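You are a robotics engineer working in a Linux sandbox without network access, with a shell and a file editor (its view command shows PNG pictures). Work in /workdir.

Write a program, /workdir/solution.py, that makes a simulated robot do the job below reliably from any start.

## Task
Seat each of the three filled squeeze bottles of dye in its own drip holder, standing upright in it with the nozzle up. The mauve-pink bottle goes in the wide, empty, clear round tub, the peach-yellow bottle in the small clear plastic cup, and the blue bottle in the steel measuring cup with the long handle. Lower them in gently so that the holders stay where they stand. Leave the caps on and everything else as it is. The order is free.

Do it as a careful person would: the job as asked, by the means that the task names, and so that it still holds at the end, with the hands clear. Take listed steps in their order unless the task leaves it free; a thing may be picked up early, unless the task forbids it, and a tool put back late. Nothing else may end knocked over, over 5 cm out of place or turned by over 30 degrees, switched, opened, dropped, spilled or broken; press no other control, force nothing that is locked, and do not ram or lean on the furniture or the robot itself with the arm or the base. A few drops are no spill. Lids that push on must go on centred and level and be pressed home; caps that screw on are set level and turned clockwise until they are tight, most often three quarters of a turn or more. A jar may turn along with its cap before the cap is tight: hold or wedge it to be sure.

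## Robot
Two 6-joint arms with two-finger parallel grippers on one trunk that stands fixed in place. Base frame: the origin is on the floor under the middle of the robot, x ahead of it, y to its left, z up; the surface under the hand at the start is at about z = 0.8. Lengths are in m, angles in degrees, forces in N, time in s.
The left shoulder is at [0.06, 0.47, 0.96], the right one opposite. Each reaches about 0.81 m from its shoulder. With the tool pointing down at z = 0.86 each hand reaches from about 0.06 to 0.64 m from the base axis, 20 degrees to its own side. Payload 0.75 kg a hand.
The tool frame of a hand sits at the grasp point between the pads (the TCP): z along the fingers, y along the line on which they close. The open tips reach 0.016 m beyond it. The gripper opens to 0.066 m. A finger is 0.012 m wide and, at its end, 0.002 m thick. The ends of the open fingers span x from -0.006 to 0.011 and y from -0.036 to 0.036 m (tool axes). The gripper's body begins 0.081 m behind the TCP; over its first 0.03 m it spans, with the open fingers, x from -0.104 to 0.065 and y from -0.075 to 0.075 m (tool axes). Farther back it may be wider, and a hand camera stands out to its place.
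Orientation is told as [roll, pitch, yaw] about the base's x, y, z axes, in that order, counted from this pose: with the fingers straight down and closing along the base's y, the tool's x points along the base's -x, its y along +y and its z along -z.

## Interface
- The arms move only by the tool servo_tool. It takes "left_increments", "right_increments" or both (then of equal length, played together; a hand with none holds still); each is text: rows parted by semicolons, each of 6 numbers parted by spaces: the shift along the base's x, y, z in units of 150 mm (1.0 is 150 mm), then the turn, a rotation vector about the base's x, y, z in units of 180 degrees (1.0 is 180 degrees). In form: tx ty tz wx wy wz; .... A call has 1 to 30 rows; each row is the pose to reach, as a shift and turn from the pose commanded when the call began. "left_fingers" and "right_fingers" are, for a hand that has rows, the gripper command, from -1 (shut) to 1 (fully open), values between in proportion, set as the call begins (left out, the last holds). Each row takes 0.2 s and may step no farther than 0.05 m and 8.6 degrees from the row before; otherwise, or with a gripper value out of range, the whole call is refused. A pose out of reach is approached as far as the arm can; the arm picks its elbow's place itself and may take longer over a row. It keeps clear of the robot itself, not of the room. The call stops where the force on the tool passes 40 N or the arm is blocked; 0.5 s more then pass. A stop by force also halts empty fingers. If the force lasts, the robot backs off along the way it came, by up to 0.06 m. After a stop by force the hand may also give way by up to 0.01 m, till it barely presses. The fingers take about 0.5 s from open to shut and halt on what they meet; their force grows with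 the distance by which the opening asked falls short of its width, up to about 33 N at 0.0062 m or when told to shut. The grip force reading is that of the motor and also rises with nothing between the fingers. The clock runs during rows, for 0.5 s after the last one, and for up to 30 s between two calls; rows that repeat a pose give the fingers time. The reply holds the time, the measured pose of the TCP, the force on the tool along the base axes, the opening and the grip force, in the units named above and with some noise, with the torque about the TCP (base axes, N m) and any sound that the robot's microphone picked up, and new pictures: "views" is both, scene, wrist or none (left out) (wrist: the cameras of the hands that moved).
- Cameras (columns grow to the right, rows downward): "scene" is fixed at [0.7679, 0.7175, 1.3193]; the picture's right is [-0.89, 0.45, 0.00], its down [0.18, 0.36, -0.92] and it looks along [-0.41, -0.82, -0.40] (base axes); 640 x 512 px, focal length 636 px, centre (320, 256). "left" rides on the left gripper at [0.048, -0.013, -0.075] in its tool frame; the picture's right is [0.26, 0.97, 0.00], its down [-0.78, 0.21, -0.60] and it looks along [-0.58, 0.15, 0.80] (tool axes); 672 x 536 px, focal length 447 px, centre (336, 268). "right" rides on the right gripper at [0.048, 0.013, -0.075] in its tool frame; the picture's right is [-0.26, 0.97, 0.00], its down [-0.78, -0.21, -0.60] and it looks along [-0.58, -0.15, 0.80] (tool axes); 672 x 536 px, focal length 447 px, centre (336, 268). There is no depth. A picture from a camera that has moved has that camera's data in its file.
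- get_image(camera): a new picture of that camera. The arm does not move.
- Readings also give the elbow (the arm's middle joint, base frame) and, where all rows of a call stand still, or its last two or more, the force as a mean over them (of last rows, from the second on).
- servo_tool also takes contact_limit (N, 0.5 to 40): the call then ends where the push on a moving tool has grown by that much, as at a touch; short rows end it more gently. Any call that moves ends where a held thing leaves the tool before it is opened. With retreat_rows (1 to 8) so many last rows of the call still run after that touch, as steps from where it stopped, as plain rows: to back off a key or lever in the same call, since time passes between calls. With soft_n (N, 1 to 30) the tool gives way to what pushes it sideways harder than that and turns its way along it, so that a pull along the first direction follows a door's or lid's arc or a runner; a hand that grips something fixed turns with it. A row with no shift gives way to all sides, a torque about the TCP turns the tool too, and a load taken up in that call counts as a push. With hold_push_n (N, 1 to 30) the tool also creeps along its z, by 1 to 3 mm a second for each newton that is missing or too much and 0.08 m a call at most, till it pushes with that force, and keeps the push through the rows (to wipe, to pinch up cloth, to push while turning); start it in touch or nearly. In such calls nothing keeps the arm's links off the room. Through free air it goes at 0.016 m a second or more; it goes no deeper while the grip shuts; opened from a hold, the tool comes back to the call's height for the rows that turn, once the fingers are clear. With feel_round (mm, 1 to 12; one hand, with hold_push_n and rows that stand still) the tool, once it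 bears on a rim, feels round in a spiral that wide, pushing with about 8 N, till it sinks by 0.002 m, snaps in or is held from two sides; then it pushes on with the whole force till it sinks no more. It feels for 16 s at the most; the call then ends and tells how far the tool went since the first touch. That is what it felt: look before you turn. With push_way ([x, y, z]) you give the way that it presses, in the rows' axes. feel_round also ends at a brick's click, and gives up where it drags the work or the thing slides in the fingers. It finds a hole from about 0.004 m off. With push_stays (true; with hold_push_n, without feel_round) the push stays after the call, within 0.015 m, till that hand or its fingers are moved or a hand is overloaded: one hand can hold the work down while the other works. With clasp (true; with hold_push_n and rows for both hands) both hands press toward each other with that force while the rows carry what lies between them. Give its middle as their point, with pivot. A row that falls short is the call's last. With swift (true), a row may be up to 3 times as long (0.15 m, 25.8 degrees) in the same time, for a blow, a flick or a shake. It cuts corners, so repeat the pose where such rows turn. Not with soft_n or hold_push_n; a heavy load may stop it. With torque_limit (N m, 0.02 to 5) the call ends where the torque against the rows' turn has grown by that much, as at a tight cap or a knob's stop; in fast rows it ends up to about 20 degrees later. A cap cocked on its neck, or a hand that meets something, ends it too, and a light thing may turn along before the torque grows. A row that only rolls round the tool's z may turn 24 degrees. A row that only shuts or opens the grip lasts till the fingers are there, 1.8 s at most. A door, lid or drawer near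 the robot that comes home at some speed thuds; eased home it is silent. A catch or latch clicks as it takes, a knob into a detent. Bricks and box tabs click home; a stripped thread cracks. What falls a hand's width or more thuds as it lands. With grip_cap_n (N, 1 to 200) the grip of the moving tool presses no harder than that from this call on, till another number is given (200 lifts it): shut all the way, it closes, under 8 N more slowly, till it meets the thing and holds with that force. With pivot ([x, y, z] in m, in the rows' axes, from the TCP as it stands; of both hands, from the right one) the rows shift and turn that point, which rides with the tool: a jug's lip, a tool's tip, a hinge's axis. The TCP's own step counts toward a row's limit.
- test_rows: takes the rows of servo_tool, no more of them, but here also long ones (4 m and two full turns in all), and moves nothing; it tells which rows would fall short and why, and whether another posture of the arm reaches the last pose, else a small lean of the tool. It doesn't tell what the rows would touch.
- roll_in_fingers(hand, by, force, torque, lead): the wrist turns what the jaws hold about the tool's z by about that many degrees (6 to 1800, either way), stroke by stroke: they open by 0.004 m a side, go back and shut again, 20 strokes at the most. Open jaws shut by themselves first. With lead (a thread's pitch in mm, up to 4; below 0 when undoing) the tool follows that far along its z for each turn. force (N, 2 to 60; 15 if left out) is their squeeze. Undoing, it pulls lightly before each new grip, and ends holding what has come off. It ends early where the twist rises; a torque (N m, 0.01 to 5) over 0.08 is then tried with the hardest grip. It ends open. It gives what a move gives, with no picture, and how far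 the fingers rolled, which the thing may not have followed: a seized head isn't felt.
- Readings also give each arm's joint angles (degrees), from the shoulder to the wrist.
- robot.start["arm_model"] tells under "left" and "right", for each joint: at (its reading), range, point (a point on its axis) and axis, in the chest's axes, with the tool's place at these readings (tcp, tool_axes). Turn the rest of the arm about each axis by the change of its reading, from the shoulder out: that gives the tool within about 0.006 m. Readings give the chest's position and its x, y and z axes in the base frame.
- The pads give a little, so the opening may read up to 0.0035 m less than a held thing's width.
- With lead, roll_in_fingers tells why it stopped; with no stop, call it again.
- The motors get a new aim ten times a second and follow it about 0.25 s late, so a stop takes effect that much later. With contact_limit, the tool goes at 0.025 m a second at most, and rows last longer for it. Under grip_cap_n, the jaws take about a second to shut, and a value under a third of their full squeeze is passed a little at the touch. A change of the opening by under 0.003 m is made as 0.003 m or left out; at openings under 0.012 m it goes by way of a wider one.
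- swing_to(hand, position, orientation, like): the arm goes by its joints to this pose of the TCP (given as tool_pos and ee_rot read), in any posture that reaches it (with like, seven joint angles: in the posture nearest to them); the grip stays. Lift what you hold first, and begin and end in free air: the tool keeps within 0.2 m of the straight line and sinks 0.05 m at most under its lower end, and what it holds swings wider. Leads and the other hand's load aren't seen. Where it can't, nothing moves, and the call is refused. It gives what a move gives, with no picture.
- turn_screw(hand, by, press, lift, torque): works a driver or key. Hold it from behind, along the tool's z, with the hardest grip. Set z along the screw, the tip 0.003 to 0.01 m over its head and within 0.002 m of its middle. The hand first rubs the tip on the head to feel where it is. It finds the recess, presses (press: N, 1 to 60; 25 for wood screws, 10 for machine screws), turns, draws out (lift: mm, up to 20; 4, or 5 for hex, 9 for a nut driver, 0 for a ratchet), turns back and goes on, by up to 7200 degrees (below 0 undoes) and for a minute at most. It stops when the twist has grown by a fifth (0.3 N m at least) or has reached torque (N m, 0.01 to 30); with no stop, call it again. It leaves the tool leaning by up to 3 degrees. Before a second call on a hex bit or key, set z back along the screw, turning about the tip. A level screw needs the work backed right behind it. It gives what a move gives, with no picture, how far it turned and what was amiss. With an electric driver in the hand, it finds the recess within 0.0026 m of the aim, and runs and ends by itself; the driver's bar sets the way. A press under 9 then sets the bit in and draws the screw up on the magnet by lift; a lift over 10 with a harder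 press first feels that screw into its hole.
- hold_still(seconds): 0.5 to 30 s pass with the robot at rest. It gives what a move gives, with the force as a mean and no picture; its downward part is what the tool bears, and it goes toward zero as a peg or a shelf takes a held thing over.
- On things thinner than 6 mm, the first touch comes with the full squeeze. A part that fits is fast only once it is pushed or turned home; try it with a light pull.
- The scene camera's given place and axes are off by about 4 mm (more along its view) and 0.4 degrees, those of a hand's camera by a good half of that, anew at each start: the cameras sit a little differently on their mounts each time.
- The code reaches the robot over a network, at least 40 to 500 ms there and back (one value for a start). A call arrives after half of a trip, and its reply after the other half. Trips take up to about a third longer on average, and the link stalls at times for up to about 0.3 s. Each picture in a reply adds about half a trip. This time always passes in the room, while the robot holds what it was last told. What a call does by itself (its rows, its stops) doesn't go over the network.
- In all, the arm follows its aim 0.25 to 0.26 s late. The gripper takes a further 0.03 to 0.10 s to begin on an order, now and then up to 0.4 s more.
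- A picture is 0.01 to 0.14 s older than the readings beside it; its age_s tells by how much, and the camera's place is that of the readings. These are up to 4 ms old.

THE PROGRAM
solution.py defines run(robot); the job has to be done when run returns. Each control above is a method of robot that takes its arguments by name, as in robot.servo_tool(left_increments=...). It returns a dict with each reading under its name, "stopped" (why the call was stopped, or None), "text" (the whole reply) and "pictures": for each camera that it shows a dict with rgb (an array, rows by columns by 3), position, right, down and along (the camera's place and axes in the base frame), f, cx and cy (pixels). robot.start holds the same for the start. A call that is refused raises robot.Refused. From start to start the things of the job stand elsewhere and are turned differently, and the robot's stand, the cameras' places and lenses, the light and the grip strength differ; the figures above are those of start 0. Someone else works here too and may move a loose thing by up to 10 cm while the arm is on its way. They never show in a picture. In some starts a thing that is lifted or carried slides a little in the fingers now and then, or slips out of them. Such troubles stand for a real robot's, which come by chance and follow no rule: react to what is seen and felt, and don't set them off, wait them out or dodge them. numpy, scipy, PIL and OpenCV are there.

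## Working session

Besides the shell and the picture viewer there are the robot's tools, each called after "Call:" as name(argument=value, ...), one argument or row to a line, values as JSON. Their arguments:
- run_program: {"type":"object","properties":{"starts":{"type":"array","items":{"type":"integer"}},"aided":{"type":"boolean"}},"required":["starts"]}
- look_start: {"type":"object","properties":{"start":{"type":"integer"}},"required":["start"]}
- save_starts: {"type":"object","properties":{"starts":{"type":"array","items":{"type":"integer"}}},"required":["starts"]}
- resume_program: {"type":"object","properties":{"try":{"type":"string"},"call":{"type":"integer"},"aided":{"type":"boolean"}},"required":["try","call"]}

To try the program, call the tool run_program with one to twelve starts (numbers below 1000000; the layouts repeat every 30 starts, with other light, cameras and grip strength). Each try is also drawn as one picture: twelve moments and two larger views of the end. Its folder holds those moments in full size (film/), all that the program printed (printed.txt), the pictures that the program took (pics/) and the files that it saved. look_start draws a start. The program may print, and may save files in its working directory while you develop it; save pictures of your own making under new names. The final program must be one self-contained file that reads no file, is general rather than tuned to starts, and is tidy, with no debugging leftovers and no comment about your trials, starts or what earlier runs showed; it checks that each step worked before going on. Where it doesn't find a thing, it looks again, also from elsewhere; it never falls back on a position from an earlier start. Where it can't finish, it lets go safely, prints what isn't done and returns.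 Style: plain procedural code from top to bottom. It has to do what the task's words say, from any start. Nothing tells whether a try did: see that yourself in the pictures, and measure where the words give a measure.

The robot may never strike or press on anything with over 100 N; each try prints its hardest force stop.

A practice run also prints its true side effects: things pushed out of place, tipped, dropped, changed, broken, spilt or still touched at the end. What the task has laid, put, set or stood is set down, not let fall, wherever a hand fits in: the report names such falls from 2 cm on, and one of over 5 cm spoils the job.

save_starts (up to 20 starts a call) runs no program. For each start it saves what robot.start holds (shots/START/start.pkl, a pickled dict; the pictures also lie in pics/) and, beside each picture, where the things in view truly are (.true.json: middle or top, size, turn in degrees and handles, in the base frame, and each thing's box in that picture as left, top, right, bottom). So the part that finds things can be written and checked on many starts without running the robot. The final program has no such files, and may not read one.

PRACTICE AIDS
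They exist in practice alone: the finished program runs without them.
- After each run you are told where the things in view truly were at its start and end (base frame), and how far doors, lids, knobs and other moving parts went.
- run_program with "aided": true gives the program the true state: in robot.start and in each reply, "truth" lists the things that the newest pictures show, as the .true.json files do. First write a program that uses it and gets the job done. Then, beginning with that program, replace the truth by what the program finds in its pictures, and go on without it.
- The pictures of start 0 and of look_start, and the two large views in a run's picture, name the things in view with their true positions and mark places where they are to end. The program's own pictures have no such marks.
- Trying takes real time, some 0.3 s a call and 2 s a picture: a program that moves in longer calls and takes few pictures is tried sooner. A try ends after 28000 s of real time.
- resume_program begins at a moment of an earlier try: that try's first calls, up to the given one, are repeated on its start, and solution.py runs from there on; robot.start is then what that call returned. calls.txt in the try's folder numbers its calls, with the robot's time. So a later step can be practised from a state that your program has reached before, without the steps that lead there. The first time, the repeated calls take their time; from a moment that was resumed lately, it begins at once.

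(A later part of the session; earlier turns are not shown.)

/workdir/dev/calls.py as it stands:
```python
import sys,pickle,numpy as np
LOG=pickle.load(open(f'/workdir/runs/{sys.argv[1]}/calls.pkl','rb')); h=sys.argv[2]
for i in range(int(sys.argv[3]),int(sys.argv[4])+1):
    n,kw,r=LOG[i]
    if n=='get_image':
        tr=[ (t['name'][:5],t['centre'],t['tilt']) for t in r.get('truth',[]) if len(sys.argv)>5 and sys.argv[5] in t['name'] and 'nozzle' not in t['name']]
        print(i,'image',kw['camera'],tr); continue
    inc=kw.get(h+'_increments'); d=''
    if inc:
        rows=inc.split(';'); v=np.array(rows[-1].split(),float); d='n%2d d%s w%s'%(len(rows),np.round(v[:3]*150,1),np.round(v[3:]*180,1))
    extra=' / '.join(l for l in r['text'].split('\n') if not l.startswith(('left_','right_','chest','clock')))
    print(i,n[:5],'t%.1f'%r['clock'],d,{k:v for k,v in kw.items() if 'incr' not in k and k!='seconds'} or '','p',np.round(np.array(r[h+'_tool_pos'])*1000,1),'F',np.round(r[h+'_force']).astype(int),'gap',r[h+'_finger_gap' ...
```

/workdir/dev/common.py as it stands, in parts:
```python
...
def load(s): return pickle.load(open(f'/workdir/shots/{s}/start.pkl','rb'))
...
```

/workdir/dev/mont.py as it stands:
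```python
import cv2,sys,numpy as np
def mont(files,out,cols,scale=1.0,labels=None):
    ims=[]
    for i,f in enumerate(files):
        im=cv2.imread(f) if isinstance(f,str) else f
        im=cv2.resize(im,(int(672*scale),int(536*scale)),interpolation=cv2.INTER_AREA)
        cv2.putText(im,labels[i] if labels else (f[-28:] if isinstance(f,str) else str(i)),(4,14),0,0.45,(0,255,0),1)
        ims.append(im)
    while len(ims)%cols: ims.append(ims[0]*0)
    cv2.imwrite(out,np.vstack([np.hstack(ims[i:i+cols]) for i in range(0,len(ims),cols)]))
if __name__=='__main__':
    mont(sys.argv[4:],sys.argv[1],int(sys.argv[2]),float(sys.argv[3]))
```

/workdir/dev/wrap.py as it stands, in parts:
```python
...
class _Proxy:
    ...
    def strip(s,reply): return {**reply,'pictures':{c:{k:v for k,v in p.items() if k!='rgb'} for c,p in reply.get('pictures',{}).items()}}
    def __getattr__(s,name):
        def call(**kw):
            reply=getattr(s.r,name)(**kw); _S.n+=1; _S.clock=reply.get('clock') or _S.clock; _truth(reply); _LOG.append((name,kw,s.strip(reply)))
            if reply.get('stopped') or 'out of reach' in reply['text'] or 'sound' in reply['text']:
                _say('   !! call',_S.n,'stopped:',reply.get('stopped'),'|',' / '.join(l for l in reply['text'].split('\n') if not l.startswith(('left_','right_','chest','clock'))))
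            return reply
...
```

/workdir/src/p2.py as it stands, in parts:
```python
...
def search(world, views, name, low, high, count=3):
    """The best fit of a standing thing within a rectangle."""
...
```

Call:
run_program(
  starts=[2,3,4,5,6,7,8,9,10,11,12,13],
  aided=true,
)

```text
start 2: the program ran to its end; ended at 348 s after 216 calls; force stops 0; side effects: none; picture: runs/007_start2/film.png
truly, at the start (base frame, m): yellow dye bottle middle [0.32, -0.071, 0.885], turned 24.0 degrees; clear mixing cup middle [0.589, -0.256, 0.84], turned -2.0 degrees; fuchsia dye bottle middle [0.337, 0.144, 0.885], turned 75.0 degrees; clean dye tub middle [0.543, 0.174, 0.846], turned 91.0 degrees; turquoise dye bottle middle [0.303, 0.064, 0.885], turned 56.0 degrees; measuring cup middle [0.588, -0.007, 0.826], turned -103.0 degrees; red nozzle tip middle [0.303, 0.064, 1.003], turned 56.0 degrees; red nozzle tip middle [0.32, -0.071, 1.003], turned 24.0 degrees; red nozzle tip middle [0.337, 0.144, 1.003], turned 75.0 degrees; nozzle cap middle [0.303, 0.064, 0.982], turned 56.0 degrees; nozzle cap middle [0.32, -0.071, 0.982], turned 24.0 degrees; nozzle cap middle [0.337, 0.144, 0.982], turned 75.0 degrees; round dye tub middle [0.396, -0.401, 0.846], turned -80.0 degrees; pink cloth bundle middle [0.396, -0.402, 0.834]
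truly, at the end (base frame, m): yellow dye bottle middle [0.589, -0.256, 0.889], turned 13.0 degrees; clear mixing cup middle [0.589, -0.256, 0.84], turned -2.0 degrees; fuchsia dye bottle middle [0.544, 0.173, 0.889], turned 117.0 degrees; clean dye tub middle [0.543, 0.174, 0.846], turned 91.0 degrees; turquoise dye bottle middle [0.6, 0.031, 0.889], turned 13.0 degrees; measuring cup middle [0.588, -0.007, 0.826], turned -103.0 degrees; round dye tub middle [0.396, -0.401, 0.846], turned -80.0 degrees; pink cloth bundle middle [0.396, -0.402, 0.834]; red nozzle tip middle [0.59, -0.256, 1.007], turned 13.0 degrees; nozzle cap middle [0.59, -0.256, 0.986], turned 13.0 degrees; red nozzle tip middle [0.544, 0.173, 1.006], turned 117.0 degrees; nozzle cap middle [0.544, 0.173, 0.985], turned 117.0 degrees; square dye tub middle [0.581, -0.404, 0.838], turned -86.0 degrees; red cloth bundle middle [0.581, -0.405, 0.827]

start 3: the program ran to its end; ended at 126 s after 86 calls; force stops 0; side effects: bottle fuchsia is still touched; picture: runs/007_start3/film.png
truly, at the start (base frame, m): yellow dye bottle middle [0.392, -0.229, 0.885], turned -13.0 degrees; clear mixing cup middle [0.577, -0.237, 0.84], turned -131.0 degrees; fuchsia dye bottle middle [0.348, 0.31, 0.885], turned -10.0 degrees; clean dye tub middle [0.624, 0.312, 0.846], turned -84.0 degrees; turquoise dye bottle middle [0.369, -0.022, 0.885], turned -70.0 degrees; measuring cup middle [0.568, 0.04, 0.826], turned 140.0 degrees; red nozzle tip middle [0.348, 0.31, 1.003], turned -10.0 degrees; red nozzle tip middle [0.369, -0.022, 1.003], turned -70.0 degrees; nozzle cap middle [0.348, 0.31, 0.982], turned -10.0 degrees; red nozzle tip middle [0.392, -0.229, 1.003], turned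 -13.0 degrees; nozzle cap middle [0.369, -0.022, 0.982], turned -70.0 degrees; nozzle cap middle [0.392, -0.229, 0.982], turned -13.0 degrees; round dye tub middle [0.446, -0.401, 0.846], turned -80.0 degrees; pink cloth bundle middle [0.446, -0.402, 0.834]
truly, at the end (base frame, m): yellow dye bottle middle [0.392, -0.229, 0.885], turned -13.0 degrees; clear mixing cup middle [0.577, -0.237, 0.84], turned -131.0 degrees; fuchsia dye bottle middle [0.624, 0.311, 1.009], turned 36.0 degrees; clean dye tub middle [0.624, 0.312, 0.846], turned -84.0 degrees; turquoise dye bottle middle [0.369, -0.022, 0.885], turned -70.0 degrees; measuring cup middle [0.568, 0.04, 0.826], turned 140.0 degrees; nozzle cap middle [0.625, 0.313, 1.106], turned 36.0 degrees; red nozzle tip middle [0.625, 0.313, 1.127], turned 36.0 degrees; red nozzle tip middle [0.369, -0.022, 1.003], turned -70.0 degrees; nozzle cap middle [0.369, -0.022, 0.982], turned -70.0 degrees; jug cap middle [0.848, 0.169, 1.055], turned -68.0 degrees; water jug middle [0.839, 0.192, 0.929], turned -68.0 degrees; red nozzle tip middle [0.392, -0.229, 1.003], turned -13.0 degrees; nozzle cap middle [0.392, -0.229, 0.982], turned -13.0 degrees
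could not seat mauve bottle

start 4: the program ran to its end; ended at 390 s after 211 calls; force stops 0; side effects: none; picture: runs/007_start4/film.png
truly, at the start (base frame, m): yellow dye bottle middle [0.4, -0.351, 0.885], turned 169.0 degrees; clear mixing cup middle [0.541, -0.358, 0.84], turned -85.0 degrees; fuchsia dye bottle middle [0.275, 0.046, 0.885], turned -150.0 degrees; clean dye tub middle [0.539, 0.181, 0.846], turned -1.0 degrees; turquoise dye bottle middle [0.307, -0.091, 0.885], turned 89.0 degrees; measuring cup middle [0.549, -0.141, 0.826], turned 35.0 degrees; red nozzle tip middle [0.4, -0.351, 1.003], turned 169.0 degrees; red nozzle tip middle [0.307, -0.091, 1.003], turned 89.0 degrees; nozzle cap middle [0.4, -0.351, 0.982], turned 169.0 degrees; nozzle cap middle [0.307, -0.091, 0.982], turned 89.0 degrees; red nozzle tip middle [0.275, 0.046, 1.003], turned -150.0 degrees; nozzle cap middle [0.275, 0.046, 0.982], turned -150.0 degrees; round dye tub middle [0.396, -0.501, 0.846], turned -80.0 degrees; pink cloth bundle middle [0.396, -0.502, 0.834]; square dye tub middle [0.581, -0.504, 0.838], turned -86.0 degrees; red cloth bundle middle [0.581, -0.504, 0.827]
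truly, at the end (base frame, m): yellow dye bottle middle [0.542, -0.359, 0.889], turned 150.0 degrees; clear mixing cup middle [0.542, -0.358, 0.84], turned -85.0 degrees; fuchsia dye bottle middle [0.539, 0.178, 0.889], turned -102.0 degrees; clean dye tub middle [0.539, 0.181, 0.846], turned -1.0 degrees; turquoise dye bottle middle [0.515, -0.163, 0.889], turned 83.0 degrees; measuring cup middle [0.549, -0.141, 0.826], turned 35.0 degrees; red nozzle tip middle [0.542, -0.359, 1.007], turned 150.0 degrees; nozzle cap middle [0.542, -0.359, 0.986], turned 150.0 degrees; round dye tub middle [0.396, -0.501, 0.846], turned -80.0 degrees; pink cloth bundle middle [0.396, -0.502, 0.834]; red nozzle tip middle [0.539, 0.178, 1.006], turned -102.0 degrees; red nozzle tip middle [0.515, -0.163, 1.007], turned 83.0 degrees; nozzle cap middle [0.539, 0.178, 0.985], turned -102.0 degrees; nozzle cap middle [0.515, -0.163, 0.986], turned 83.0 degrees

start 5: the program ran to its end; ended at 329 s after 227 calls; force stops 1, the hardest at 40 N; side effects: none; picture: runs/007_start5/film.png
truly, at the start (base frame, m): yellow dye bottle middle [0.325, -0.245, 0.885], turned 12.0 degrees; clear mixing cup middle [0.421, -0.15, 0.84], turned 8.0 degrees; fuchsia dye bottle middle [0.481, 0.336, 0.885], turned -55.0 degrees; clean dye tub middle [0.526, 0.158, 0.846], turned 101.0 degrees; turquoise dye bottle middle [0.331, 0.168, 0.885], turned 139.0 degrees; measuring cup middle [0.576, -0.044, 0.826], turned 28.0 degrees; red nozzle tip middle [0.331, 0.168, 1.003], turned 139.0 degrees; nozzle cap middle [0.331, 0.168, 0.982], turned 139.0 degrees; red nozzle tip middle [0.328, -0.245, 1.003], turned 12.0 degrees; nozzle cap middle [0.327, -0.245, 0.982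], turned 12.0 degrees; red nozzle tip middle [0.481, 0.336, 1.003], turned -55.0 degrees; nozzle cap middle [0.481, 0.336, 0.982], turned -55.0 degrees; round dye tub middle [0.446, -0.401, 0.846], turned -80.0 degrees; pink cloth bundle middle [0.446, -0.402, 0.834]
truly, at the end (base frame, m): yellow dye bottle middle [0.422, -0.148, 0.889], turned 21.0 degrees; clear mixing cup middle [0.421, -0.148, 0.84], turned 8.0 degrees; fuchsia dye bottle middle [0.527, 0.158, 0.889], turned -53.0 degrees; clean dye tub middle [0.526, 0.158, 0.846], turned 101.0 degrees; turquoise dye bottle middle [0.542, -0.064, 0.889], turned 118.0 degrees; measuring cup middle [0.576, -0.044, 0.826], turned 28.0 degrees; red nozzle tip middle [0.422, -0.148, 1.007], turned 21.0 degrees; nozzle cap middle [0.422, -0.148, 0.986], turned 21.0 degrees; round dye tub middle [0.446, -0.401, 0.846], turned -80.0 degrees; pink cloth bundle middle [0.446, -0.402, 0.834]; red nozzle tip middle [0.527, 0.158, 1.006], turned -53.0 degrees; nozzle cap middle [0.527, 0.158, 0.985], turned -53.0 degrees

start 6: the program ran to its end; ended at 350 s after 245 calls; force stops 1, the hardest at 40 N; side effects: none; picture: runs/007_start6/film.png
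truly, at the start (base frame, m): yellow dye bottle middle [0.442, -0.139, 0.885], turned 149.0 degrees; clear mixing cup middle [0.579, -0.284, 0.84], turned 21.0 degrees; fuchsia dye bottle middle [0.35, 0.243, 0.885], turned 111.0 degrees; clean dye tub middle [0.615, 0.271, 0.846], turned -3.0 degrees; turquoise dye bottle middle [0.527, 0.074, 0.885], turned 68.0 degrees; measuring cup middle [0.687, -0.119, 0.826], turned -63.0 degrees; red nozzle tip middle [0.35, 0.243, 1.003], turned 111.0 degrees; nozzle cap middle [0.35, 0.243, 0.982], turned 111.0 degrees; red nozzle tip middle [0.442, -0.139, 1.003], turned 149.0 degrees; nozzle cap middle [0.442, -0.139, 0.982], turned 149.0 degrees; red nozzle tip middle [0.527, 0.074, 1.003], turned 68.0 degrees; nozzle cap middle [0.527, 0.074, 0.982], turned 68.0 degrees
truly, at the end (base frame, m): yellow dye bottle middle [0.58, -0.284, 0.889], turned 122.0 degrees; clear mixing cup middle [0.579, -0.284, 0.84], turned 21.0 degrees; fuchsia dye bottle middle [0.615, 0.271, 0.889], turned 97.0 degrees; clean dye tub middle [0.615, 0.271, 0.846], turned -3.0 degrees; turquoise dye bottle middle [0.669, -0.079, 0.889], turned 60.0 degrees; measuring cup middle [0.687, -0.119, 0.826], turned -63.0 degrees; red nozzle tip middle [0.58, -0.284, 1.007], turned 122.0 degrees; nozzle cap middle [0.58, -0.284, 0.986], turned 122.0 degrees; round dye tub middle [0.446, -0.451, 0.846], turned -80.0 degrees; pink cloth bundle middle [0.446, -0.452, 0.834]; red nozzle tip middle [0.615, 0.271, 1.006], turned 97.0 degrees; nozzle cap middle [0.615, 0.271, 0.985], turned 97.0 degrees

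start 7: the program ran to its end; ended at 290 s after 214 calls; force stops 0; side effects: none; picture: runs/007_start7/film.png
truly, at the start (base frame, m): yellow dye bottle middle [0.5, -0.348, 0.885], turned 86.0 degrees; clear mixing cup middle [0.597, -0.287, 0.84], turned -73.0 degrees; fuchsia dye bottle middle [0.45, 0.145, 0.885], turned 81.0 degrees; clean dye tub middle [0.578, 0.144, 0.846], turned -11.0 degrees; turquoise dye bottle middle [0.376, -0.031, 0.885], turned 78.0 degrees; measuring cup middle [0.549, -0.097, 0.826], turned 28.0 degrees; red nozzle tip middle [0.376, -0.031, 1.003], turned 78.0 degrees; nozzle cap middle [0.376, -0.031, 0.982], turned 78.0 degrees; red nozzle tip middle [0.45, 0.145, 1.003], turned 81.0 degrees; nozzle cap middle [0.45, 0.145, 0.982], turned 81.0 degrees; round dye tub middle [0.396, -0.501, 0.846], turned -80.0 degrees; pink cloth bundle middle [0.396, -0.502, 0.834]; teaspoon middle [0.61, -0.76, 0.807], turned -5.0 degrees
truly, at the end (base frame, m): yellow dye bottle middle [0.598, -0.287, 0.889], turned 112.0 degrees; clear mixing cup middle [0.598, -0.287, 0.84], turned -73.0 degrees; fuchsia dye bottle middle [0.578, 0.142, 0.889], turned 57.0 degrees; clean dye tub middle [0.578, 0.144, 0.846], turned -11.0 degrees; turquoise dye bottle middle [0.515, -0.118, 0.889], turned 67.0 degrees; measuring cup middle [0.549, -0.097, 0.826], turned 28.0 degrees; round dye tub middle [0.396, -0.501, 0.846], turned -80.0 degrees; red nozzle tip middle [0.598, -0.287, 1.007], turned 112.0 degrees; pink cloth bundle middle [0.396, -0.502, 0.834]; nozzle cap middle [0.598, -0.287, 0.986], turned 112.0 degrees; red nozzle tip middle [0.515, -0.118, 1.007], turned 67.0 degrees; nozzle cap middle [0.515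, -0.118, 0.986], turned 67.0 degrees; red nozzle tip middle [0.578, 0.142, 1.006], turned 57.0 degrees; nozzle cap middle [0.578, 0.142, 0.985], turned 57.0 degrees

start 8: the program ran to its end; ended at 392 s after 224 calls; force stops 0; side effects: none; picture: runs/007_start8/film.png
truly, at the start (base frame, m): yellow dye bottle middle [0.416, -0.309, 0.885], turned -69.0 degrees; clear mixing cup middle [0.584, -0.311, 0.84], turned 33.0 degrees; fuchsia dye bottle middle [0.473, 0.246, 0.885], turned -92.0 degrees; clean dye tub middle [0.544, 0.082, 0.846], turned 18.0 degrees; turquoise dye bottle middle [0.376, -0.17, 0.885], turned -153.0 degrees; measuring cup middle [0.59, -0.137, 0.826], turned -154.0 degrees; red nozzle tip middle [0.376, -0.17, 1.003], turned -153.0 degrees; red nozzle tip middle [0.416, -0.309, 1.003], turned -69.0 degrees; nozzle cap middle [0.376, -0.17, 0.982], turned -153.0 degrees; nozzle cap middle [0.416, -0.309, 0.982], turned -69.0 degrees; red nozzle tip middle [0.473, 0.246, 1.003], turned -92.0 degrees; nozzle cap middle [0.473, 0.246, 0.982], turned -92.0 degrees; round dye tub middle [0.396, -0.501, 0.846], turned -80.0 degrees; pink cloth bundle middle [0.396, -0.502, 0.834]; square dye tub middle [0.581, -0.504, 0.838], turned -86.0 degrees; red cloth bundle middle [0.581, -0.504, 0.827]
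truly, at the end (base frame, m): yellow dye bottle middle [0.586, -0.311, 0.889], turned -51.0 degrees; clear mixing cup middle [0.586, -0.311, 0.84], turned 34.0 degrees; fuchsia dye bottle middle [0.544, 0.082, 0.889], turned -86.0 degrees; clean dye tub middle [0.544, 0.082, 0.846], turned 18.0 degrees; turquoise dye bottle middle [0.63, -0.116, 0.889], turned -108.0 degrees; measuring cup middle [0.59, -0.137, 0.826], turned -154.0 degrees; red nozzle tip middle [0.586, -0.311, 1.007], turned -51.0 degrees; nozzle cap middle [0.586, -0.311, 0.986], turned -51.0 degrees; round dye tub middle [0.396, -0.501, 0.846], turned -80.0 degrees; pink cloth bundle middle [0.396, -0.502, 0.834]

start 9: the program ran to its end; ended at 320 s after 215 calls; force stops 0; side effects: none; picture: runs/007_start9/film.png
truly, at the start (base frame, m): yellow dye bottle middle [0.393, -0.185, 0.885], turned -96.0 degrees; clear mixing cup middle [0.445, -0.313, 0.84], turned 90.0 degrees; fuchsia dye bottle middle [0.381, 0.261, 0.885], turned 77.0 degrees; clean dye tub middle [0.435, 0.117, 0.846], turned 27.0 degrees; turquoise dye bottle middle [0.382, -0.033, 0.885], turned 91.0 degrees; measuring cup middle [0.59, -0.1, 0.826], turned 84.0 degrees; red nozzle tip middle [0.393, -0.185, 1.003], turned -96.0 degrees; nozzle cap middle [0.393, -0.185, 0.982], turned -96.0 degrees; red nozzle tip middle [0.382, -0.033, 1.003], turned 91.0 degrees; nozzle cap middle [0.382, -0.033, 0.982], turned 91.0 degrees; red nozzle tip middle [0.381, 0.261, 1.003], turned 77.0 degrees; nozzle cap middle [0.381, 0.261, 0.982], turned 77.0 degrees; round dye tub middle [0.396, -0.451, 0.846], turned -80.0 degrees; pink cloth bundle middle [0.396, -0.452, 0.834]; square dye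 tub middle [0.581, -0.454, 0.838], turned -86.0 degrees; red cloth bundle middle [0.581, -0.454, 0.827]
truly, at the end (base frame, m): yellow dye bottle middle [0.447, -0.313, 0.889], turned -115.0 degrees; clear mixing cup middle [0.446, -0.313, 0.84], turned 90.0 degrees; fuchsia dye bottle middle [0.435, 0.117, 0.889], turned 83.0 degrees; clean dye tub middle [0.435, 0.117, 0.846], turned 27.0 degrees; turquoise dye bottle middle [0.588, -0.14, 0.889], turned 20.0 degrees; measuring cup middle [0.59, -0.1, 0.826], turned 84.0 degrees; red nozzle tip middle [0.447, -0.313, 1.007], turned -115.0 degrees; nozzle cap middle [0.447, -0.313, 0.986], turned -115.0 degrees; round dye tub middle [0.396, -0.451, 0.846], turned -80.0 degrees; pink cloth bundle middle [0.396, -0.452, 0.834]; red nozzle tip middle [0.435, 0.117, 1.006], turned 83.0 degrees; nozzle cap middle [0.435, 0.117, 0.985], turned 83.0 degrees; red nozzle tip middle [0.588, -0.14, 1.007], turned 20.0 degrees; square dye tub middle [0.581, -0.454, 0.838], turned -86.0 degrees; red cloth bundle middle [0.581, -0.454, 0.827]

start 10: the program ran to its end; ended at 310 s after 225 calls; force stops 0; side effects: none; picture: runs/007_start10/film.png
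truly, at the start (base frame, m): yellow dye bottle middle [0.344, -0.287, 0.885], turned -55.0 degrees; clear mixing cup middle [0.554, -0.305, 0.84], turned -168.0 degrees; fuchsia dye bottle middle [0.474, 0.228, 0.885], turned -160.0 degrees; clean dye tub middle [0.547, 0.099, 0.846], turned -169.0 degrees; turquoise dye bottle middle [0.346, 0.035, 0.885], turned 43.0 degrees; measuring cup middle [0.535, -0.135, 0.826], turned -176.0 degrees; red nozzle tip middle [0.346, 0.035, 1.003], turned 43.0 degrees; nozzle cap middle [0.346, 0.035, 0.982], turned 43.0 degrees; red nozzle tip middle [0.344, -0.287, 1.003], turned -55.0 degrees; nozzle cap middle [0.344, -0.287, 0.982], turned -55.0 degrees; red nozzle tip middle [0.474, 0.228, 1.003], turned -160.0 degrees; nozzle cap middle [0.474, 0.228, 0.982], turned -160.0 degrees; round dye tub middle [0.446, -0.501, 0.846], turned -80.0 degrees; pink cloth bundle middle [0.446, -0.502, 0.834]
truly, at the end (base frame, m): yellow dye bottle middle [0.555, -0.303, 0.889], turned -54.0 degrees; clear mixing cup middle [0.555, -0.304, 0.84], turned -167.0 degrees; fuchsia dye bottle middle [0.548, 0.097, 0.889], turned -143.0 degrees; clean dye tub middle [0.547, 0.099, 0.846], turned -169.0 degrees; turquoise dye bottle middle [0.577, -0.132, 0.889], turned 23.0 degrees; measuring cup middle [0.535, -0.135, 0.826], turned -176.0 degrees; red nozzle tip middle [0.555, -0.303, 1.007], turned -54.0 degrees; nozzle cap middle [0.555, -0.303, 0.986], turned -54.0 degrees; round dye tub middle [0.446, -0.501, 0.846], turned -80.0 degrees; pink cloth bundle middle [0.446, -0.502, 0.834]; red nozzle tip middle [0.577, -0.132, 1.007], turned 23.0 degrees; nozzle cap middle [0.577, -0.132, 0.986], turned 23.0 degrees; red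 nozzle tip middle [0.548, 0.097, 1.006], turned -143.0 degrees

start 11: the program ran to its end; ended at 330 s after 213 calls; force stops 0; side effects: none; picture: runs/007_start11/film.png
truly, at the start (base frame, m): yellow dye bottle middle [0.344, -0.26, 0.885], turned -117.0 degrees; clear mixing cup middle [0.605, -0.255, 0.84], turned 88.0 degrees; fuchsia dye bottle middle [0.341, 0.242, 0.885], turned -9.0 degrees; clean dye tub middle [0.579, 0.24, 0.846], turned 14.0 degrees; turquoise dye bottle middle [0.382, 0.057, 0.885], turned 180.0 degrees; measuring cup middle [0.5, -0.117, 0.826], turned -46.0 degrees; red nozzle tip middle [0.341, 0.242, 1.003], turned -9.0 degrees; nozzle cap middle [0.341, 0.242, 0.982], turned -9.0 degrees; red nozzle tip middle [0.382, 0.057, 1.003], turned 180.0 degrees; red nozzle tip middle [0.344, -0.26, 1.003], turned -117.0 degrees; nozzle cap middle [0.382, 0.057, 0.982], turned 180.0 degrees; nozzle cap middle [0.344, -0.26, 0.982], turned -117.0 degrees; round dye tub middle [0.396, -0.501, 0.846], turned -80.0 degrees; pink cloth bundle middle [0.396, -0.502, 0.834]
truly, at the end (base frame, m): yellow dye bottle middle [0.604, -0.254, 0.889], turned -163.0 degrees; clear mixing cup middle [0.605, -0.255, 0.84], turned 88.0 degrees; fuchsia dye bottle middle [0.581, 0.239, 0.889], turned -18.0 degrees; clean dye tub middle [0.579, 0.24, 0.846], turned 14.0 degrees; turquoise dye bottle middle [0.473, -0.085, 0.889], turned 172.0 degrees; measuring cup middle [0.5, -0.117, 0.826], turned -46.0 degrees; round dye tub middle [0.396, -0.501, 0.846], turned -80.0 degrees; pink cloth bundle middle [0.396, -0.502, 0.834]; red nozzle tip middle [0.581, 0.239, 1.006], turned -18.0 degrees; red nozzle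 tip middle [0.605, -0.254, 1.007], turned -163.0 degrees; nozzle cap middle [0.581, 0.239, 0.985], turned -18.0 degrees; nozzle cap middle [0.605, -0.254, 0.986], turned -163.0 degrees; red nozzle tip middle [0.473, -0.085, 1.007], turned 172.0 degrees; nozzle cap middle [0.473, -0.085, 0.986], turned 172.0 degrees

start 12: the program ran to its end; ended at 198 s after 117 calls; force stops 0; side effects: bottle yellow/tip is still touched; picture: runs/007_start12/film.png
truly, at the start (base frame, m): yellow dye bottle middle [0.439, -0.286, 0.885], turned -131.0 degrees; clear mixing cup middle [0.674, -0.32, 0.84], turned 83.0 degrees; fuchsia dye bottle middle [0.483, 0.11, 0.885], turned 136.0 degrees; clean dye tub middle [0.66, 0.141, 0.846], turned -106.0 degrees; turquoise dye bottle middle [0.56, -0.058, 0.885], turned -7.0 degrees; measuring cup middle [0.764, -0.154, 0.826], turned 5.0 degrees; red nozzle tip middle [0.439, -0.286, 1.003], turned -131.0 degrees; nozzle cap middle [0.439, -0.286, 0.982], turned -131.0 degrees; red nozzle tip middle [0.483, 0.11, 1.003], turned 136.0 degrees; nozzle cap middle [0.483, 0.11, 0.982], turned 136.0 degrees; red nozzle tip middle [0.56, -0.058, 1.003], turned -7.0 degrees; nozzle cap middle [0.56, -0.058, 0.982], turned -7.0 degrees; round dye tub middle [0.496, -0.501, 0.846], turned -80.0 degrees; pink cloth bundle middle [0.496, -0.502, 0.834]; square dye tub middle [0.681, -0.504, 0.838], turned -86.0 degrees; red cloth bundle middle [0.681, -0.505, 0.827]
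truly, at the end (base frame, m): yellow dye bottle middle [0.437, -0.29, 0.885], turned -141.0 degrees; clear mixing cup middle [0.674, -0.32, 0.84], turned 83.0 degrees; fuchsia dye bottle middle [0.662, 0.14, 0.889], turned 172.0 degrees; clean dye tub middle [0.66, 0.141, 0.846], turned -106.0 degrees; turquoise dye bottle middle [0.56, -0.058, 0.885], turned -7.0 degrees; measuring cup middle [0.764, -0.154, 0.826], turned 5.0 degrees; red nozzle tip middle [0.438, -0.288, 1.003], turned -141.0 degrees; nozzle cap middle [0.438, -0.289, 0.982], turned -141.0 degrees; red nozzle tip middle [0.662, 0.14, 1.006], turned 172.0 degrees; red nozzle tip middle [0.56, -0.058, 1.003], turned -7.0 degrees; nozzle cap middle [0.662, 0.14, 0.985], turned 172.0 degrees; nozzle cap middle [0.56, -0.058, 0.982], turned -7.0 degrees; round dye tub middle [0.496, -0.501, 0.846], turned -80.0 degrees; pink cloth bundle middle [0.496, -0.502, 0.834]; square dye tub middle [0.681, -0.504, 0.838], turned -86.0 degrees; red cloth bundle middle [0.681, -0.505, 0.827]
could not seat yellow bottle

start 13: the program ran to its end; ended at 310 s after 212 calls; force stops 0; side effects: none; picture: runs/007_start13/film.png
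truly, at the start (base frame, m): yellow dye bottle middle [0.284, -0.196, 0.885], turned 24.0 degrees; clear mixing cup middle [0.498, -0.202, 0.84], turned 7.0 degrees; fuchsia dye bottle middle [0.386, 0.246, 0.885], turned 58.0 degrees; clean dye tub middle [0.574, 0.112, 0.846], turned -90.0 degrees; turquoise dye bottle middle [0.288, 0.115, 0.885], turned 43.0 degrees; measuring cup middle [0.426, -0.064, 0.826], turned 33.0 degrees; red nozzle tip middle [0.288, 0.115, 1.003], turned 43.0 degrees; nozzle cap middle [0.288, 0.115, 0.982], turned 43.0 degrees; red nozzle tip middle [0.284, -0.196, 1.003], turned 24.0 degrees; nozzle cap middle [0.284, -0.196, 0.982], turned 24.0 degrees; red nozzle tip middle [0.386, 0.246, 1.003], turned 58.0 degrees; nozzle cap middle [0.386, 0.246, 0.982], turned 58.0 degrees; round dye tub middle [0.396, -0.401, 0.846], turned -80.0 degrees; pink cloth bundle middle [0.396, -0.402, 0.834]
truly, at the end (base frame, m): yellow dye bottle middle [0.5, -0.202, 0.889], turned 28.0 degrees; clear mixing cup middle [0.499, -0.202, 0.84], turned 8.0 degrees; fuchsia dye bottle middle [0.578, 0.112, 0.889], turned 86.0 degrees; clean dye tub middle [0.574, 0.112, 0.846], turned -90.0 degrees; turquoise dye bottle middle [0.392, -0.087, 0.889], turned 10.0 degrees; measuring cup middle [0.426, -0.064, 0.826], turned 33.0 degrees; red nozzle tip middle [0.5, -0.202, 1.007], turned 28.0 degrees; round dye tub middle [0.396, -0.401, 0.846], turned -80.0 degrees; nozzle cap middle [0.5, -0.202, 0.986], turned 28.0 degrees; pink cloth bundle middle [0.396, -0.402, 0.834]; red nozzle tip middle [0.392, -0.087, 1.007], turned 10.0 degrees; nozzle cap middle [0.392, -0.087, 0.986], turned 10.0 degrees; square dye tub middle [0.581, -0.404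, 0.838], turned -86.0 degrees; red cloth bundle middle [0.581, -0.404, 0.827]; red nozzle tip middle [0.578, 0.112, 1.006], turned 86.0 degrees
```

```bash
cd /workdir; for s in 3 12; do echo == $s; tail -n 16 runs/007_start$s/diag.txt | cut -c1-220; done; echo; grep -H '!!\|NEW\|False\|failed' runs/007_start*/diag.txt | cut -c1-330
```

```text
== 3
    held: rel [-0.4 0.8 124.0] tilt [0.4 -0.4] slide [1.1 0.1] [-0.2 -0.1 0.4] gap 0.0473 TRUE rel [-2.0 -1.0 125.0] tilt 1
 look 11 call 71 t113 rs: tub 0.27/1.5(-3,-4,0) clear 0.61/1.0(-4,-2,0) steel 0.39/1.0(-2,-4,0) yello 0.62/1.0(-4,-1,0) blue  0.48/0.9(-3,-2,0) mauve 0.93/1.9(-1,-2,-1)
    held: rel [3.3 1.2 123.7] tilt [-0.1 -0.2] slide [1.0 0.1] [-0.2 -0.1 0.3] gap 0.0473 TRUE rel [1.0 0.0 125.0] tilt 1
 lower -> False call 71 gaps [0.0473, 0.0661]
 post_lookout -> True call 71 gaps [0.0473, 0.0661]
 look 12 call 74 t116 rs: tub 0.24/1.5(-3,-4,0) clear 0.61/1.0(-4,-2,0) steel 0.39/1.0(-3,-4,0) yello 0.62/1.0(-4,-1,0) blue  0.48/0.9(-3,-2,0) mauve 0.93/1.9(-1,-2,-1)
    held: rel [3.0 0.8 123.4] tilt [-0.1 -0.2] slide [1.2 0.0] [-0.2 -0.2 0.5] gap 0.0473 TRUE rel [1.0 -1.0 125.0] tilt 1
 look 13 call 78 t119 rs: tub 0.26/1.5(-3,-4,0) clear 0.61/1.0(-4,-2,0) steel 0.40/1.0(-3,-4,0) yello 0.62/1.0(-4,-1,0) blue  0.48/0.9(-3,-2,0) mauve 0.92/1.9(-1,-2,0)
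    held: rel [1.4 0.4 123.3] tilt [0.3 -0.1] slide [1.1 0.2] [-0.3 -0.1 0.7] gap 0.0473 TRUE rel [0.0 -1.0 124.0] tilt 1
 look 14 call 82 t122 rs: tub 0.26/1.5(-3,-4,0) clear 0.61/1.0(-4,-2,0) steel 0.39/1.0(-3,-4,0) yello 0.62/1.0(-4,-1,0) blue  0.48/0.9(-3,-2,0) mauve 0.93/1.9(-1,-3,-1)
    held: rel [1.6 -0.6 123.6] tilt [0.2 0.1] slide [1.2 0.1] [-0.3 -0.1 0.9] gap 0.0473 TRUE rel [0.0 -1.0 125.0] tilt 1
 lower -> False call 82 gaps [0.0473, 0.0661]
 seat -> False call 82 gaps [0.0473, 0.0661]
 look 15 call 86 t124 lrs: tub 0.27/1.5(-2,-4,0) clear 0.61/1.0(-4,-2,0) steel 0.38/1.0(-2,-4,0) yello 0.62/1.0(-4,-1,0) blue  0.48/0.9(-3,-1,0) mauve 1.09/2.3(0,-3,0)
    held: rel [0.8 -1.1 123.4] tilt [0.6 0.5] slide [0.3 0.2] [3.2 -0.1 1.2] gap 0.0473 TRUE rel [0.0 -1.0 124.0] tilt 1
END calls 86 clock 124.5 cpu 19
== 12
 look 10 call 86 t142 lrs: tub 0.60/1.3(-4,7,0) clear 0.50/1.0(-2,6,1) steel 0.83/2.1(-2,7,0) mauve 0.94/2.4(-4,8,-1) yello 0.00/0.0(-2,6,0) blue  0.23/0.7(-3,7,0)
 look 11 call 91 t158 s: tub 0.40/0.7(-4,7,0) clear 0.31/0.7(-2,6,1) steel 0.22/0.7(-3,7,0) mauve 0.48/1.0(-4,8,-1) yello 0.54/1.0(-2,6,0) blue  0.45/1.0(-3,7,0)
PLAN ('yellow bottle', 'right', 'pitch 35', 'cost 0.83')
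 look 12 call 95 t166 rs: tub 0.40/0.7(-4,7,0) clear 0.72/1.5(-3,6,1) steel 0.24/0.7(-3,7,0) mauve 0.48/1.0(-4,7,-1) yello 0.89/1.6(-3,6,0) blue  0.42/1.0(-4,7,0)
 look 13 call 101 t173 rs: tub 0.40/0.7(-4,7,0) clear 0.62/1.3(-3,6,1) steel 0.24/0.7(-3,7,0) mauve 0.48/1.0(-4,7,-1) yello 0.88/1.6(-3,6,0) blue  0.45/1.0(-4,7,0)
 take -> True call 105 gaps [0.0661, 0.0479]
 post_lookout -> True call 106 gaps [0.0661, 0.0479]
 look 14 call 109 t189 ls: tub 0.40/0.7(-4,7,0) clear 0.91/1.7(-3,6,1) steel 0.35/1.1(-3,7,0) mauve 0.48/1.0(-4,7,-1) blue  0.60/1.3(-4,7,0) yello 0.47/0.9(-3,7,0)
    held: rel [-235.4 33.8 -1.3] tilt [0.0 -0.4] slide [-0.0 0.5] [0.1 0.0 0.2] gap 0.0479 TRUE rel [-236.0 32.0 0.0] tilt 1
   !! call 110 stopped: stopped in row 9 (right hand): the held thing left the tool; the commanded pose is now the measured one | right joints allow a turn about the tool's z of: [70.0, -280.0] / stopped in row 9 (right 
 look 15 call 113 t194 ls: tub 0.40/0.7(-4,7,0) clear 0.92/1.7(-3,6,1) steel 0.37/1.1(-3,7,0) mauve 0.48/1.0(-4,7,-1) blue  0.62/1.3(-4,7,0) yello 0.03/0.7(-3,8,88)
    held: rel [-239.7 29.7 87.0] tilt [2.0 1.3] slide [-0.0 0.5] [0.1 0.0 0.2] gap 0.0088 TRUE rel [-237.0 30.0 0.0] tilt 1
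 seat -> False call 113 gaps [0.0661, 0.0088]
 look 16 call 117 t197 rls: tub 0.40/0.7(-4,7,0) clear 1.13/2.1(-3,6,1) steel 0.37/1.1(-3,7,0) mauve 0.48/1.0(-4,7,-1) blue  0.61/1.3(-4,7,0) yello 0.57/1.2(-4,6,0)
    held: rel [-238.6 28.7 -1.0] tilt [0.9 0.9] slide [1.1 -0.2] [-7.6 2.5 -86.4] gap 0.0088 TRUE rel [-237.0 30.0 0.0] tilt 1
END calls 117 clock 196.7 cpu 19

runs/007_start12/diag.txt:   !! call 110 stopped: stopped in row 9 (right hand): the held thing left the tool; the commanded pose is now the measured one | right joints allow a turn about the tool's z of: [70.0, -280.0] / stopped in row 9 (right hand): the held thing left the tool; the commanded pose is now the measured one
runs/007_start12/diag.txt: seat -> False call 113 gaps [0.0661, 0.0088]
runs/007_start3/diag.txt: lower -> False call 49 gaps [0.0473, 0.0661]
runs/007_start3/diag.txt: lower -> False call 60 gaps [0.0473, 0.0661]
runs/007_start3/diag.txt: lower -> False call 71 gaps [0.0473, 0.0661]
runs/007_start3/diag.txt: lower -> False call 82 gaps [0.0473, 0.0661]
runs/007_start3/diag.txt: seat -> False call 82 gaps [0.0473, 0.0661]
runs/007_start5/diag.txt:   !! call 112 stopped: stopped in row 4 (right hand): the force on the tool passed its limit at 40 N (the readings are from after the stop); the commanded pose is now the measured one | right joints allow a turn about the tool's z of: [210.0, -130.0] / stops so far: 1, the hardest at 40 N / stopped in r
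runs/007_start6/diag.txt:   !! call 197 stopped: stopped in row 4 (right hand): the force on the tool passed its limit at 40 N (the readings are from after the stop); the commanded pose is now the measured one | right joints allow a turn about the tool's z of: [140.0, -200.0] / stops so far: 1, the hardest at 40 N / stopped in r
```

```bash
cd /workdir && cat > dev/slides.py <<'EOF'
import sys,re,glob
for f in sorted(glob.glob(f'/workdir/runs/{sys.argv[1]}_start*/diag.txt'),key=lambda f:int(re.search(r'start(\d+)',f).group(1))):
    print(f.split('/')[3],end=' ')
    for l in open(f):
        if l.startswith('PLAN'): print('\n    ',l[5:14].strip("('"),end=' ')
        m=re.search(r'slide \[(\S+) (\S+)\] \[(\S+) (\S+) (\S+)\]',l)
        if m: print('%.0f(%.0f°)'%(float(m[5]),float(m[2])) if abs(float(m[2]))>3 else '%.0f'%float(m[5]),end=' ')
    print()
EOF
python3 dev/slides.py 007
```

```text
007_start2 
     yellow  -0 -0 -1 -1 -0 -2 -3 
     blue bo 0 1 0 1 0 -0 -1 
     mauve b -1 -0 1 2 2 1 1 
007_start3 
     mauve b 0 -0 0 1 0 0 0 0 0 0 1 1 1 
007_start4 
     yellow  1 1 2 2 2 2 -1 
     mauve b -0 -2 -2 -2 -1 -2 -1 
     blue bo -0 -0 -0 0 0 -1 -0 
007_start5 
     mauve b 0 0 0 0 0 -0 -1 
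     blue bo 0 -1 -1 -1 -3(-4°) -3(-5°) -3(-5°) -5(-5°) -5(-5°) 
     yellow  0 0 0 1 1 0 -2 
007_start6 
     mauve b -1 0 -1 0 1 0 1 -1 -1 -1 
     yellow  -1 -6 -9 -10 -9 -10 -16 
     blue bo 0 2 1 1 -5(-3°) -6 -6 -6 -6 
007_start7 
     mauve b -0 1 -1 0 -0 0 0 
     yellow  0 -0 -0 -0 2 -2 -5 
     blue bo 1 -0 1 1 3 2 2 
007_start8 
     mauve b 0 -0 -1 -1 -0 -0 -1 -1 
     blue bo 0 1 1 1 2 -1 -0 
     yellow  -0 -3 -4 -4 -3 -4 -5 
007_start9 
     mauve b 0 -0 1 0 1 0 0 
     yellow  1 1 0 1 1 1 -2 
     blue bo 0 0 2 1 2 2 2 
007_start10 
     blue bo 0 -1 -1 -0 -0 -0 -1 -0 
     mauve b 1 1 1 2 2 0 0 
     yellow  0 -0 0 0 1 1 -5 
007_start11 
     mauve b 0 -0 -0 -0 -0 -0 0 
     yellow  0 0 -0 -0 0 -0 0 
     blue bo -0 -1 -0 0 1 1 0 -0 
007_start12 
     mauve b 0 -0 -3 1 1 0 0 
     yellow  0 0 -86 
007_start13 
     mauve b 0 -0 -0 0 0 -0 -0 
     yellow  -0 -29 -29 -29 -28 -29 -33 
     blue bo 1 0 -0 1 1 -1 -0 
```

```bash
cd /workdir && sed -i "s/if not l.startswith(('left_','right_','chest','clock'))/if not l.startswith(('left','right','chest','clock'))/" dev/calls.py dev/wrap.py; python3 dev/calls.py 007_start5 right 100 119 turq | cut -c1-200; python3 dev/calls.py 007_start6 right 188 203 turq| cut -c1-200; grep -B12 -A6 '!!' runs/007_start5/diag.txt | grep held; python3 dev/mont.py view/m.png 2 1 runs/007_start3/look12_*.jpg
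```

```text
100 servo t160.3 n 1 d[0.4 0.6 1.1] w[ 0.1 -0.3 -0.3]  p [323.2 131.8 943. ] F [-10 -17   1] gap 0.0659 0.0 
101 servo t163.0 n10 d[ -1.3  41.  -27.4] w[ 0.2 -0.2 -0.1]  p [322.2 172.8 916. ] F [-12 -23   1] gap 0.0659 0.0 
102 servo t165.0 n 2 d[0. 0. 0.] w[0. 0. 0.] {'right_fingers': -1, 'grip_cap_n': 15} p [323.1 173.8 916.9] F [-4 -8  2] gap 0.0466 12.8 
103 servo t170.6   p [323.3 174.  916.9] F [-2 -7  3] gap 0.0466 15.9 
104 hold_ t171.8   p [323.2 174.1 916.9] F [-3 -7  3] gap 0.0466 16.0 
105 image left [('turqu', [0.331, 0.168, 0.885], 0)]
106 image scene [('turqu', [0.331, 0.168, 0.885], 0)]
107 servo t175.3 n11 d[  4.5  -0.2 124.4] w[-0.2  0.1 -0.9]  p [ 326.2  178.6 1006.2] F [ -5  -6 -11] gap 0.0466 15.9 
108 servo t176.8 n 4 d[ 1.5 -4.7 35.1] w[ 2.4 -1.4 -0.6]  p [ 328.1  177.3 1041.4] F [12 23  0] gap 0.0466 16.0 
109 hold_ t177.9   p [ 328.4  177.1 1042.1] F [10 20 -2] gap 0.0466 16.3 
110 image left [('turqu', [0.333, 0.172, 1.011], 0)]
111 image scene [('turqu', [0.333, 0.172, 1.011], 0)]
112 servo t179.9 n28 d[ 206.5 -233.7   -2. ] w[  0.    0.8 -17.8]  p [ 332.4  174.1 1043.9] F [-11 -19  -8] gap 0.0466 15.8 stops so far: 1, the hardest at 40 N / stopped in row 4 (right hand): the fo
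113 hold_ t181.2   p [ 331.6  174.3 1044. ] F [-10 -20  -8] gap 0.0466 15.7 stops so far: 1, the hardest at 40 N
114 image left [('turqu', [0.336, 0.169, 1.013], 0)]
115 image scene [('turqu', [0.336, 0.169, 1.013], 0)]
116 servo t182.8 n 1 d[ 1.5  0.1 -0.1] w[-0.1  0.4 -0.2]  p [ 331.4  174.4 1044.1] F [-7 -9 -4] gap 0.0466 16.4 stops so far: 1, the hardest at 40 N
117 hold_ t183.9   p [ 331.4  174.5 1044. ] F [-5 -8 -2] gap 0.0466 16.2 stops so far: 1, the hardest at 40 N
118 image left [('turqu', [0.336, 0.169, 1.013], 0)]
119 image scene [('turqu', [0.336, 0.169, 1.013], 0)]
188 servo t281.5   p [537.4  70.3 917. ] F [ -7 -12   2] gap 0.0461 13.4 
189 hold_ t282.6   p [537.4  70.3 917. ] F [ -7 -11   3] gap 0.0461 13.2 
190 image left [('turqu', [0.529, 0.074, 0.885], 0)]
191 image scene [('turqu', [0.529, 0.074, 0.885], 0)]
192 servo t286.4 n11 d[ -3.8   1.1 123.7] w[0.1 0.5 0.2]  p [ 537.    74.3 1002.8] F [ 6  8 -8] gap 0.0461 13.3 
193 servo t287.8 n 4 d[-3.4 -2.9 37.9] w[ 2.4 -1.8 -0. ]  p [ 535.7   73.  1037.6] F [  1   1 -11] gap 0.0461 13.2 
194 hold_ t289.0   p [ 535.7   73.  1038.6] F [ 4  3 -9] gap 0.0461 13.3 
195 image left [('turqu', [0.528, 0.076, 1.008], 1)]
196 image scene [('turqu', [0.528, 0.076, 1.008], 1)]
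197 servo t291.1 n19 d[ 141.1 -156.4    1. ] w[ 0.3 -0.1 -8.3]  p [ 536.2   70.1 1044. ] F [-16 -24  -8] gap 0.0461 13.3 stops so far: 1, the hardest at 40 N / stopped in row 4 (right hand): the force
198 hold_ t292.4   p [ 535.8   71.  1044.8] F [-17 -25  -9] gap 0.0461 13.0 stops so far: 1, the hardest at 40 N
199 image left [('turqu', [0.528, 0.074, 1.014], 1)]
200 image scene [('turqu', [0.528, 0.074, 1.014], 1)]
201 servo t294.1 n 1 d[ 1.1 -0.7 -0.8] w[-0.3  0.3  0. ]  p [ 535.7   71.1 1044.8] F [ 0 -1  1] gap 0.0461 13.3 stops so far: 1, the hardest at 40 N
202 hold_ t295.2   p [ 535.7   71.1 1044.5] F [-1  1  1] gap 0.0461 13.2 stops so far: 1, the hardest at 40 N
203 image left [('turqu', [0.528, 0.074, 1.014], 1)]
    held: rel [-208.4 232.6 0.4] tilt [0.0 0.1] slide [0.3 0.2] [-0.1 0.1 0.0] gap 0.0466 TRUE rel [-207.9 231.7 0.0] tilt 0
    held: rel [-205.6 235.4 124.9] tilt [-0.4 -0.1] slide [0.1 -0.3] [-0.6 0.2 -0.8] gap 0.0466 TRUE rel [-205.9 235.7 126.0] tilt 0
    held: rel [-202.2 232.5 126.7] tilt [-0.5 -0.1] slide [-0.0 -0.3] [-0.7 0.2 -0.9] gap 0.0466 TRUE rel [-202.9 232.7 128.0] tilt 0
    held: rel [-202.0 232.2 126.6] tilt [-0.6 0.1] slide [-0.1 -0.1] [-0.8 0.2 -1.1] gap 0.0466 TRUE rel [-202.9 232.7 128.0] tilt 0
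```

View /workdir/view/m.png

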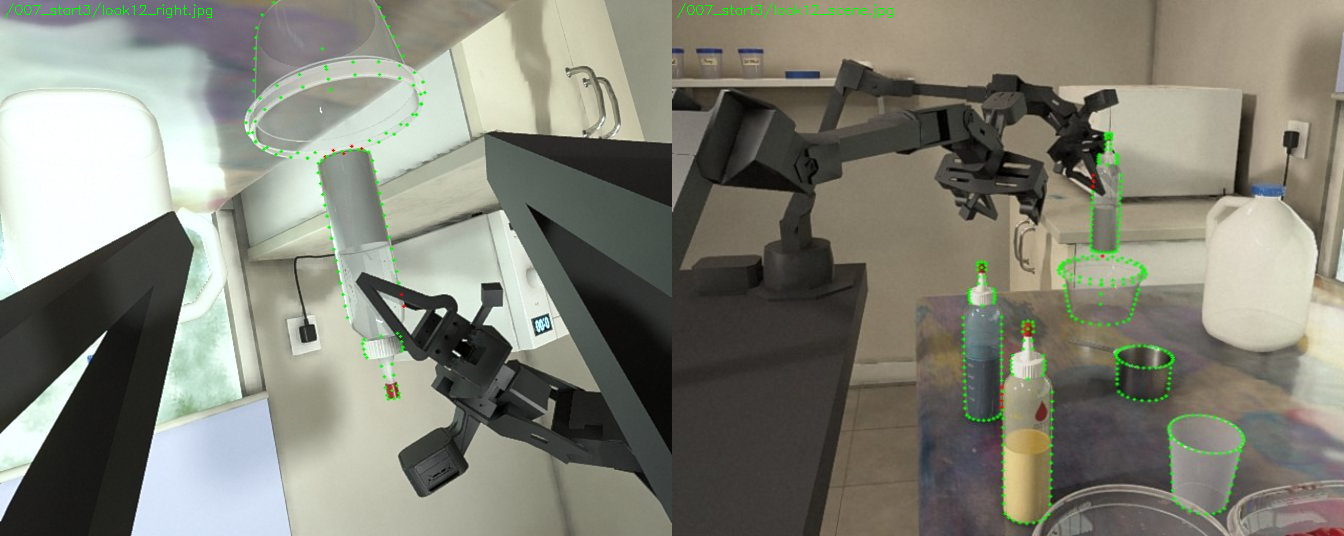

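```bash
cd /workdir && cat > dev/forces.py <<'EOF'
import sys,pickle,glob,numpy as np
rows=[]
for f in glob.glob(f'/workdir/runs/{sys.argv[1]}_start*/calls.pkl'):
    LOG=pickle.load(open(f,'rb')); prev=LOG[0][2]
    for i,(n,kw,r) in enumerate(LOG):
        if n=='get_image': continue
        for h in ('left','right'):
            if h+'_increments' in kw:
                a,b=np.array(prev[h+'_force']),np.array(r[h+'_force'])
                rows.append((np.linalg.norm(b-a),np.linalg.norm(b),np.linalg.norm(a),prev[h+'_joint angles'][3],r[h+'_joint angles'][3],len(kw[h+'_increments'].split(';')),bool(r['stopped']),f.split('/')[3],i))
        prev=r
print('by change'); [print('%.0f %.0f %.0f elbow %.0f->%.0f n %d'%r[:6],*r[6:]) for r in sorted(rows,reverse=True)[:14]]
print('by abs'); [print('%.0f %.0f %.0f elbow %.0f->%.0f n %d'%r[:6],*r[6:]) for r in sorted(rows,key=lambda r:-r[1])[:10]]
EOF
python3 dev/forces.py '00[67]'; ls runs/007_start3/pics | head -5; ls runs/007_start3/pics | wc -l; cat runs/007_start3/pics/$(ls runs/007_start3/pics | grep json | sed -n 12p) | head -c 600
```

```text
by change
56 28 28 elbow 53->62 n 4 False 006_start0 230
48 17 31 elbow 46->46 n 2 False 007_start12 55
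46 17 29 elbow 44->86 n 12 False 007_start9 15
46 29 18 elbow 45->45 n 1 False 006_start0 203
45 16 30 elbow 44->86 n 12 False 007_start3 6
45 17 29 elbow 44->85 n 12 False 007_start11 15
45 16 30 elbow 44->86 n 12 False 007_start11 6
45 23 23 elbow 36->37 n 28 True 007_start5 112
44 16 28 elbow 43->86 n 12 False 007_start4 6
44 8 37 elbow 32->36 n 5 False 007_start6 210
44 16 28 elbow 43->85 n 12 False 007_start5 15
44 16 28 elbow 44->85 n 12 False 007_start12 6
44 16 27 elbow 43->86 n 12 False 007_start13 6
43 16 27 elbow 43->86 n 12 False 007_start8 6
by abs
8 37 29 elbow 37->32 n 3 False 007_start6 209
35 35 1 elbow 91->44 n 30 False 007_start4 35
2 35 35 elbow 44->43 n 1 False 007_start4 36
39 33 6 elbow 90->43 n 28 False 007_start12 106
35 32 4 elbow 90->44 n 19 False 007_start11 12
10 32 22 elbow 50->53 n 2 False 007_start12 60
5 31 26 elbow 47->46 n 2 False 007_start12 54
35 31 4 elbow 90->44 n 19 False 007_start2 12
28 31 6 elbow 90->43 n 19 False 007_start4 3
35 31 10 elbow 84->45 n 27 False 007_start8 117
000_left.json
000_left.png
000_right.json
000_right.png
000_scene.json
82
{"position": [0.2899, -0.8014, 1.2372], "right": [0.9895, -0.1447, 0.0], "down": [-0.0426, -0.2913, -0.9557], "along": [0.1383, 0.9456, -0.2944], "f": 623.0, "cx": 320.0, "cy": 256.0, "age_s": 0.095}
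```

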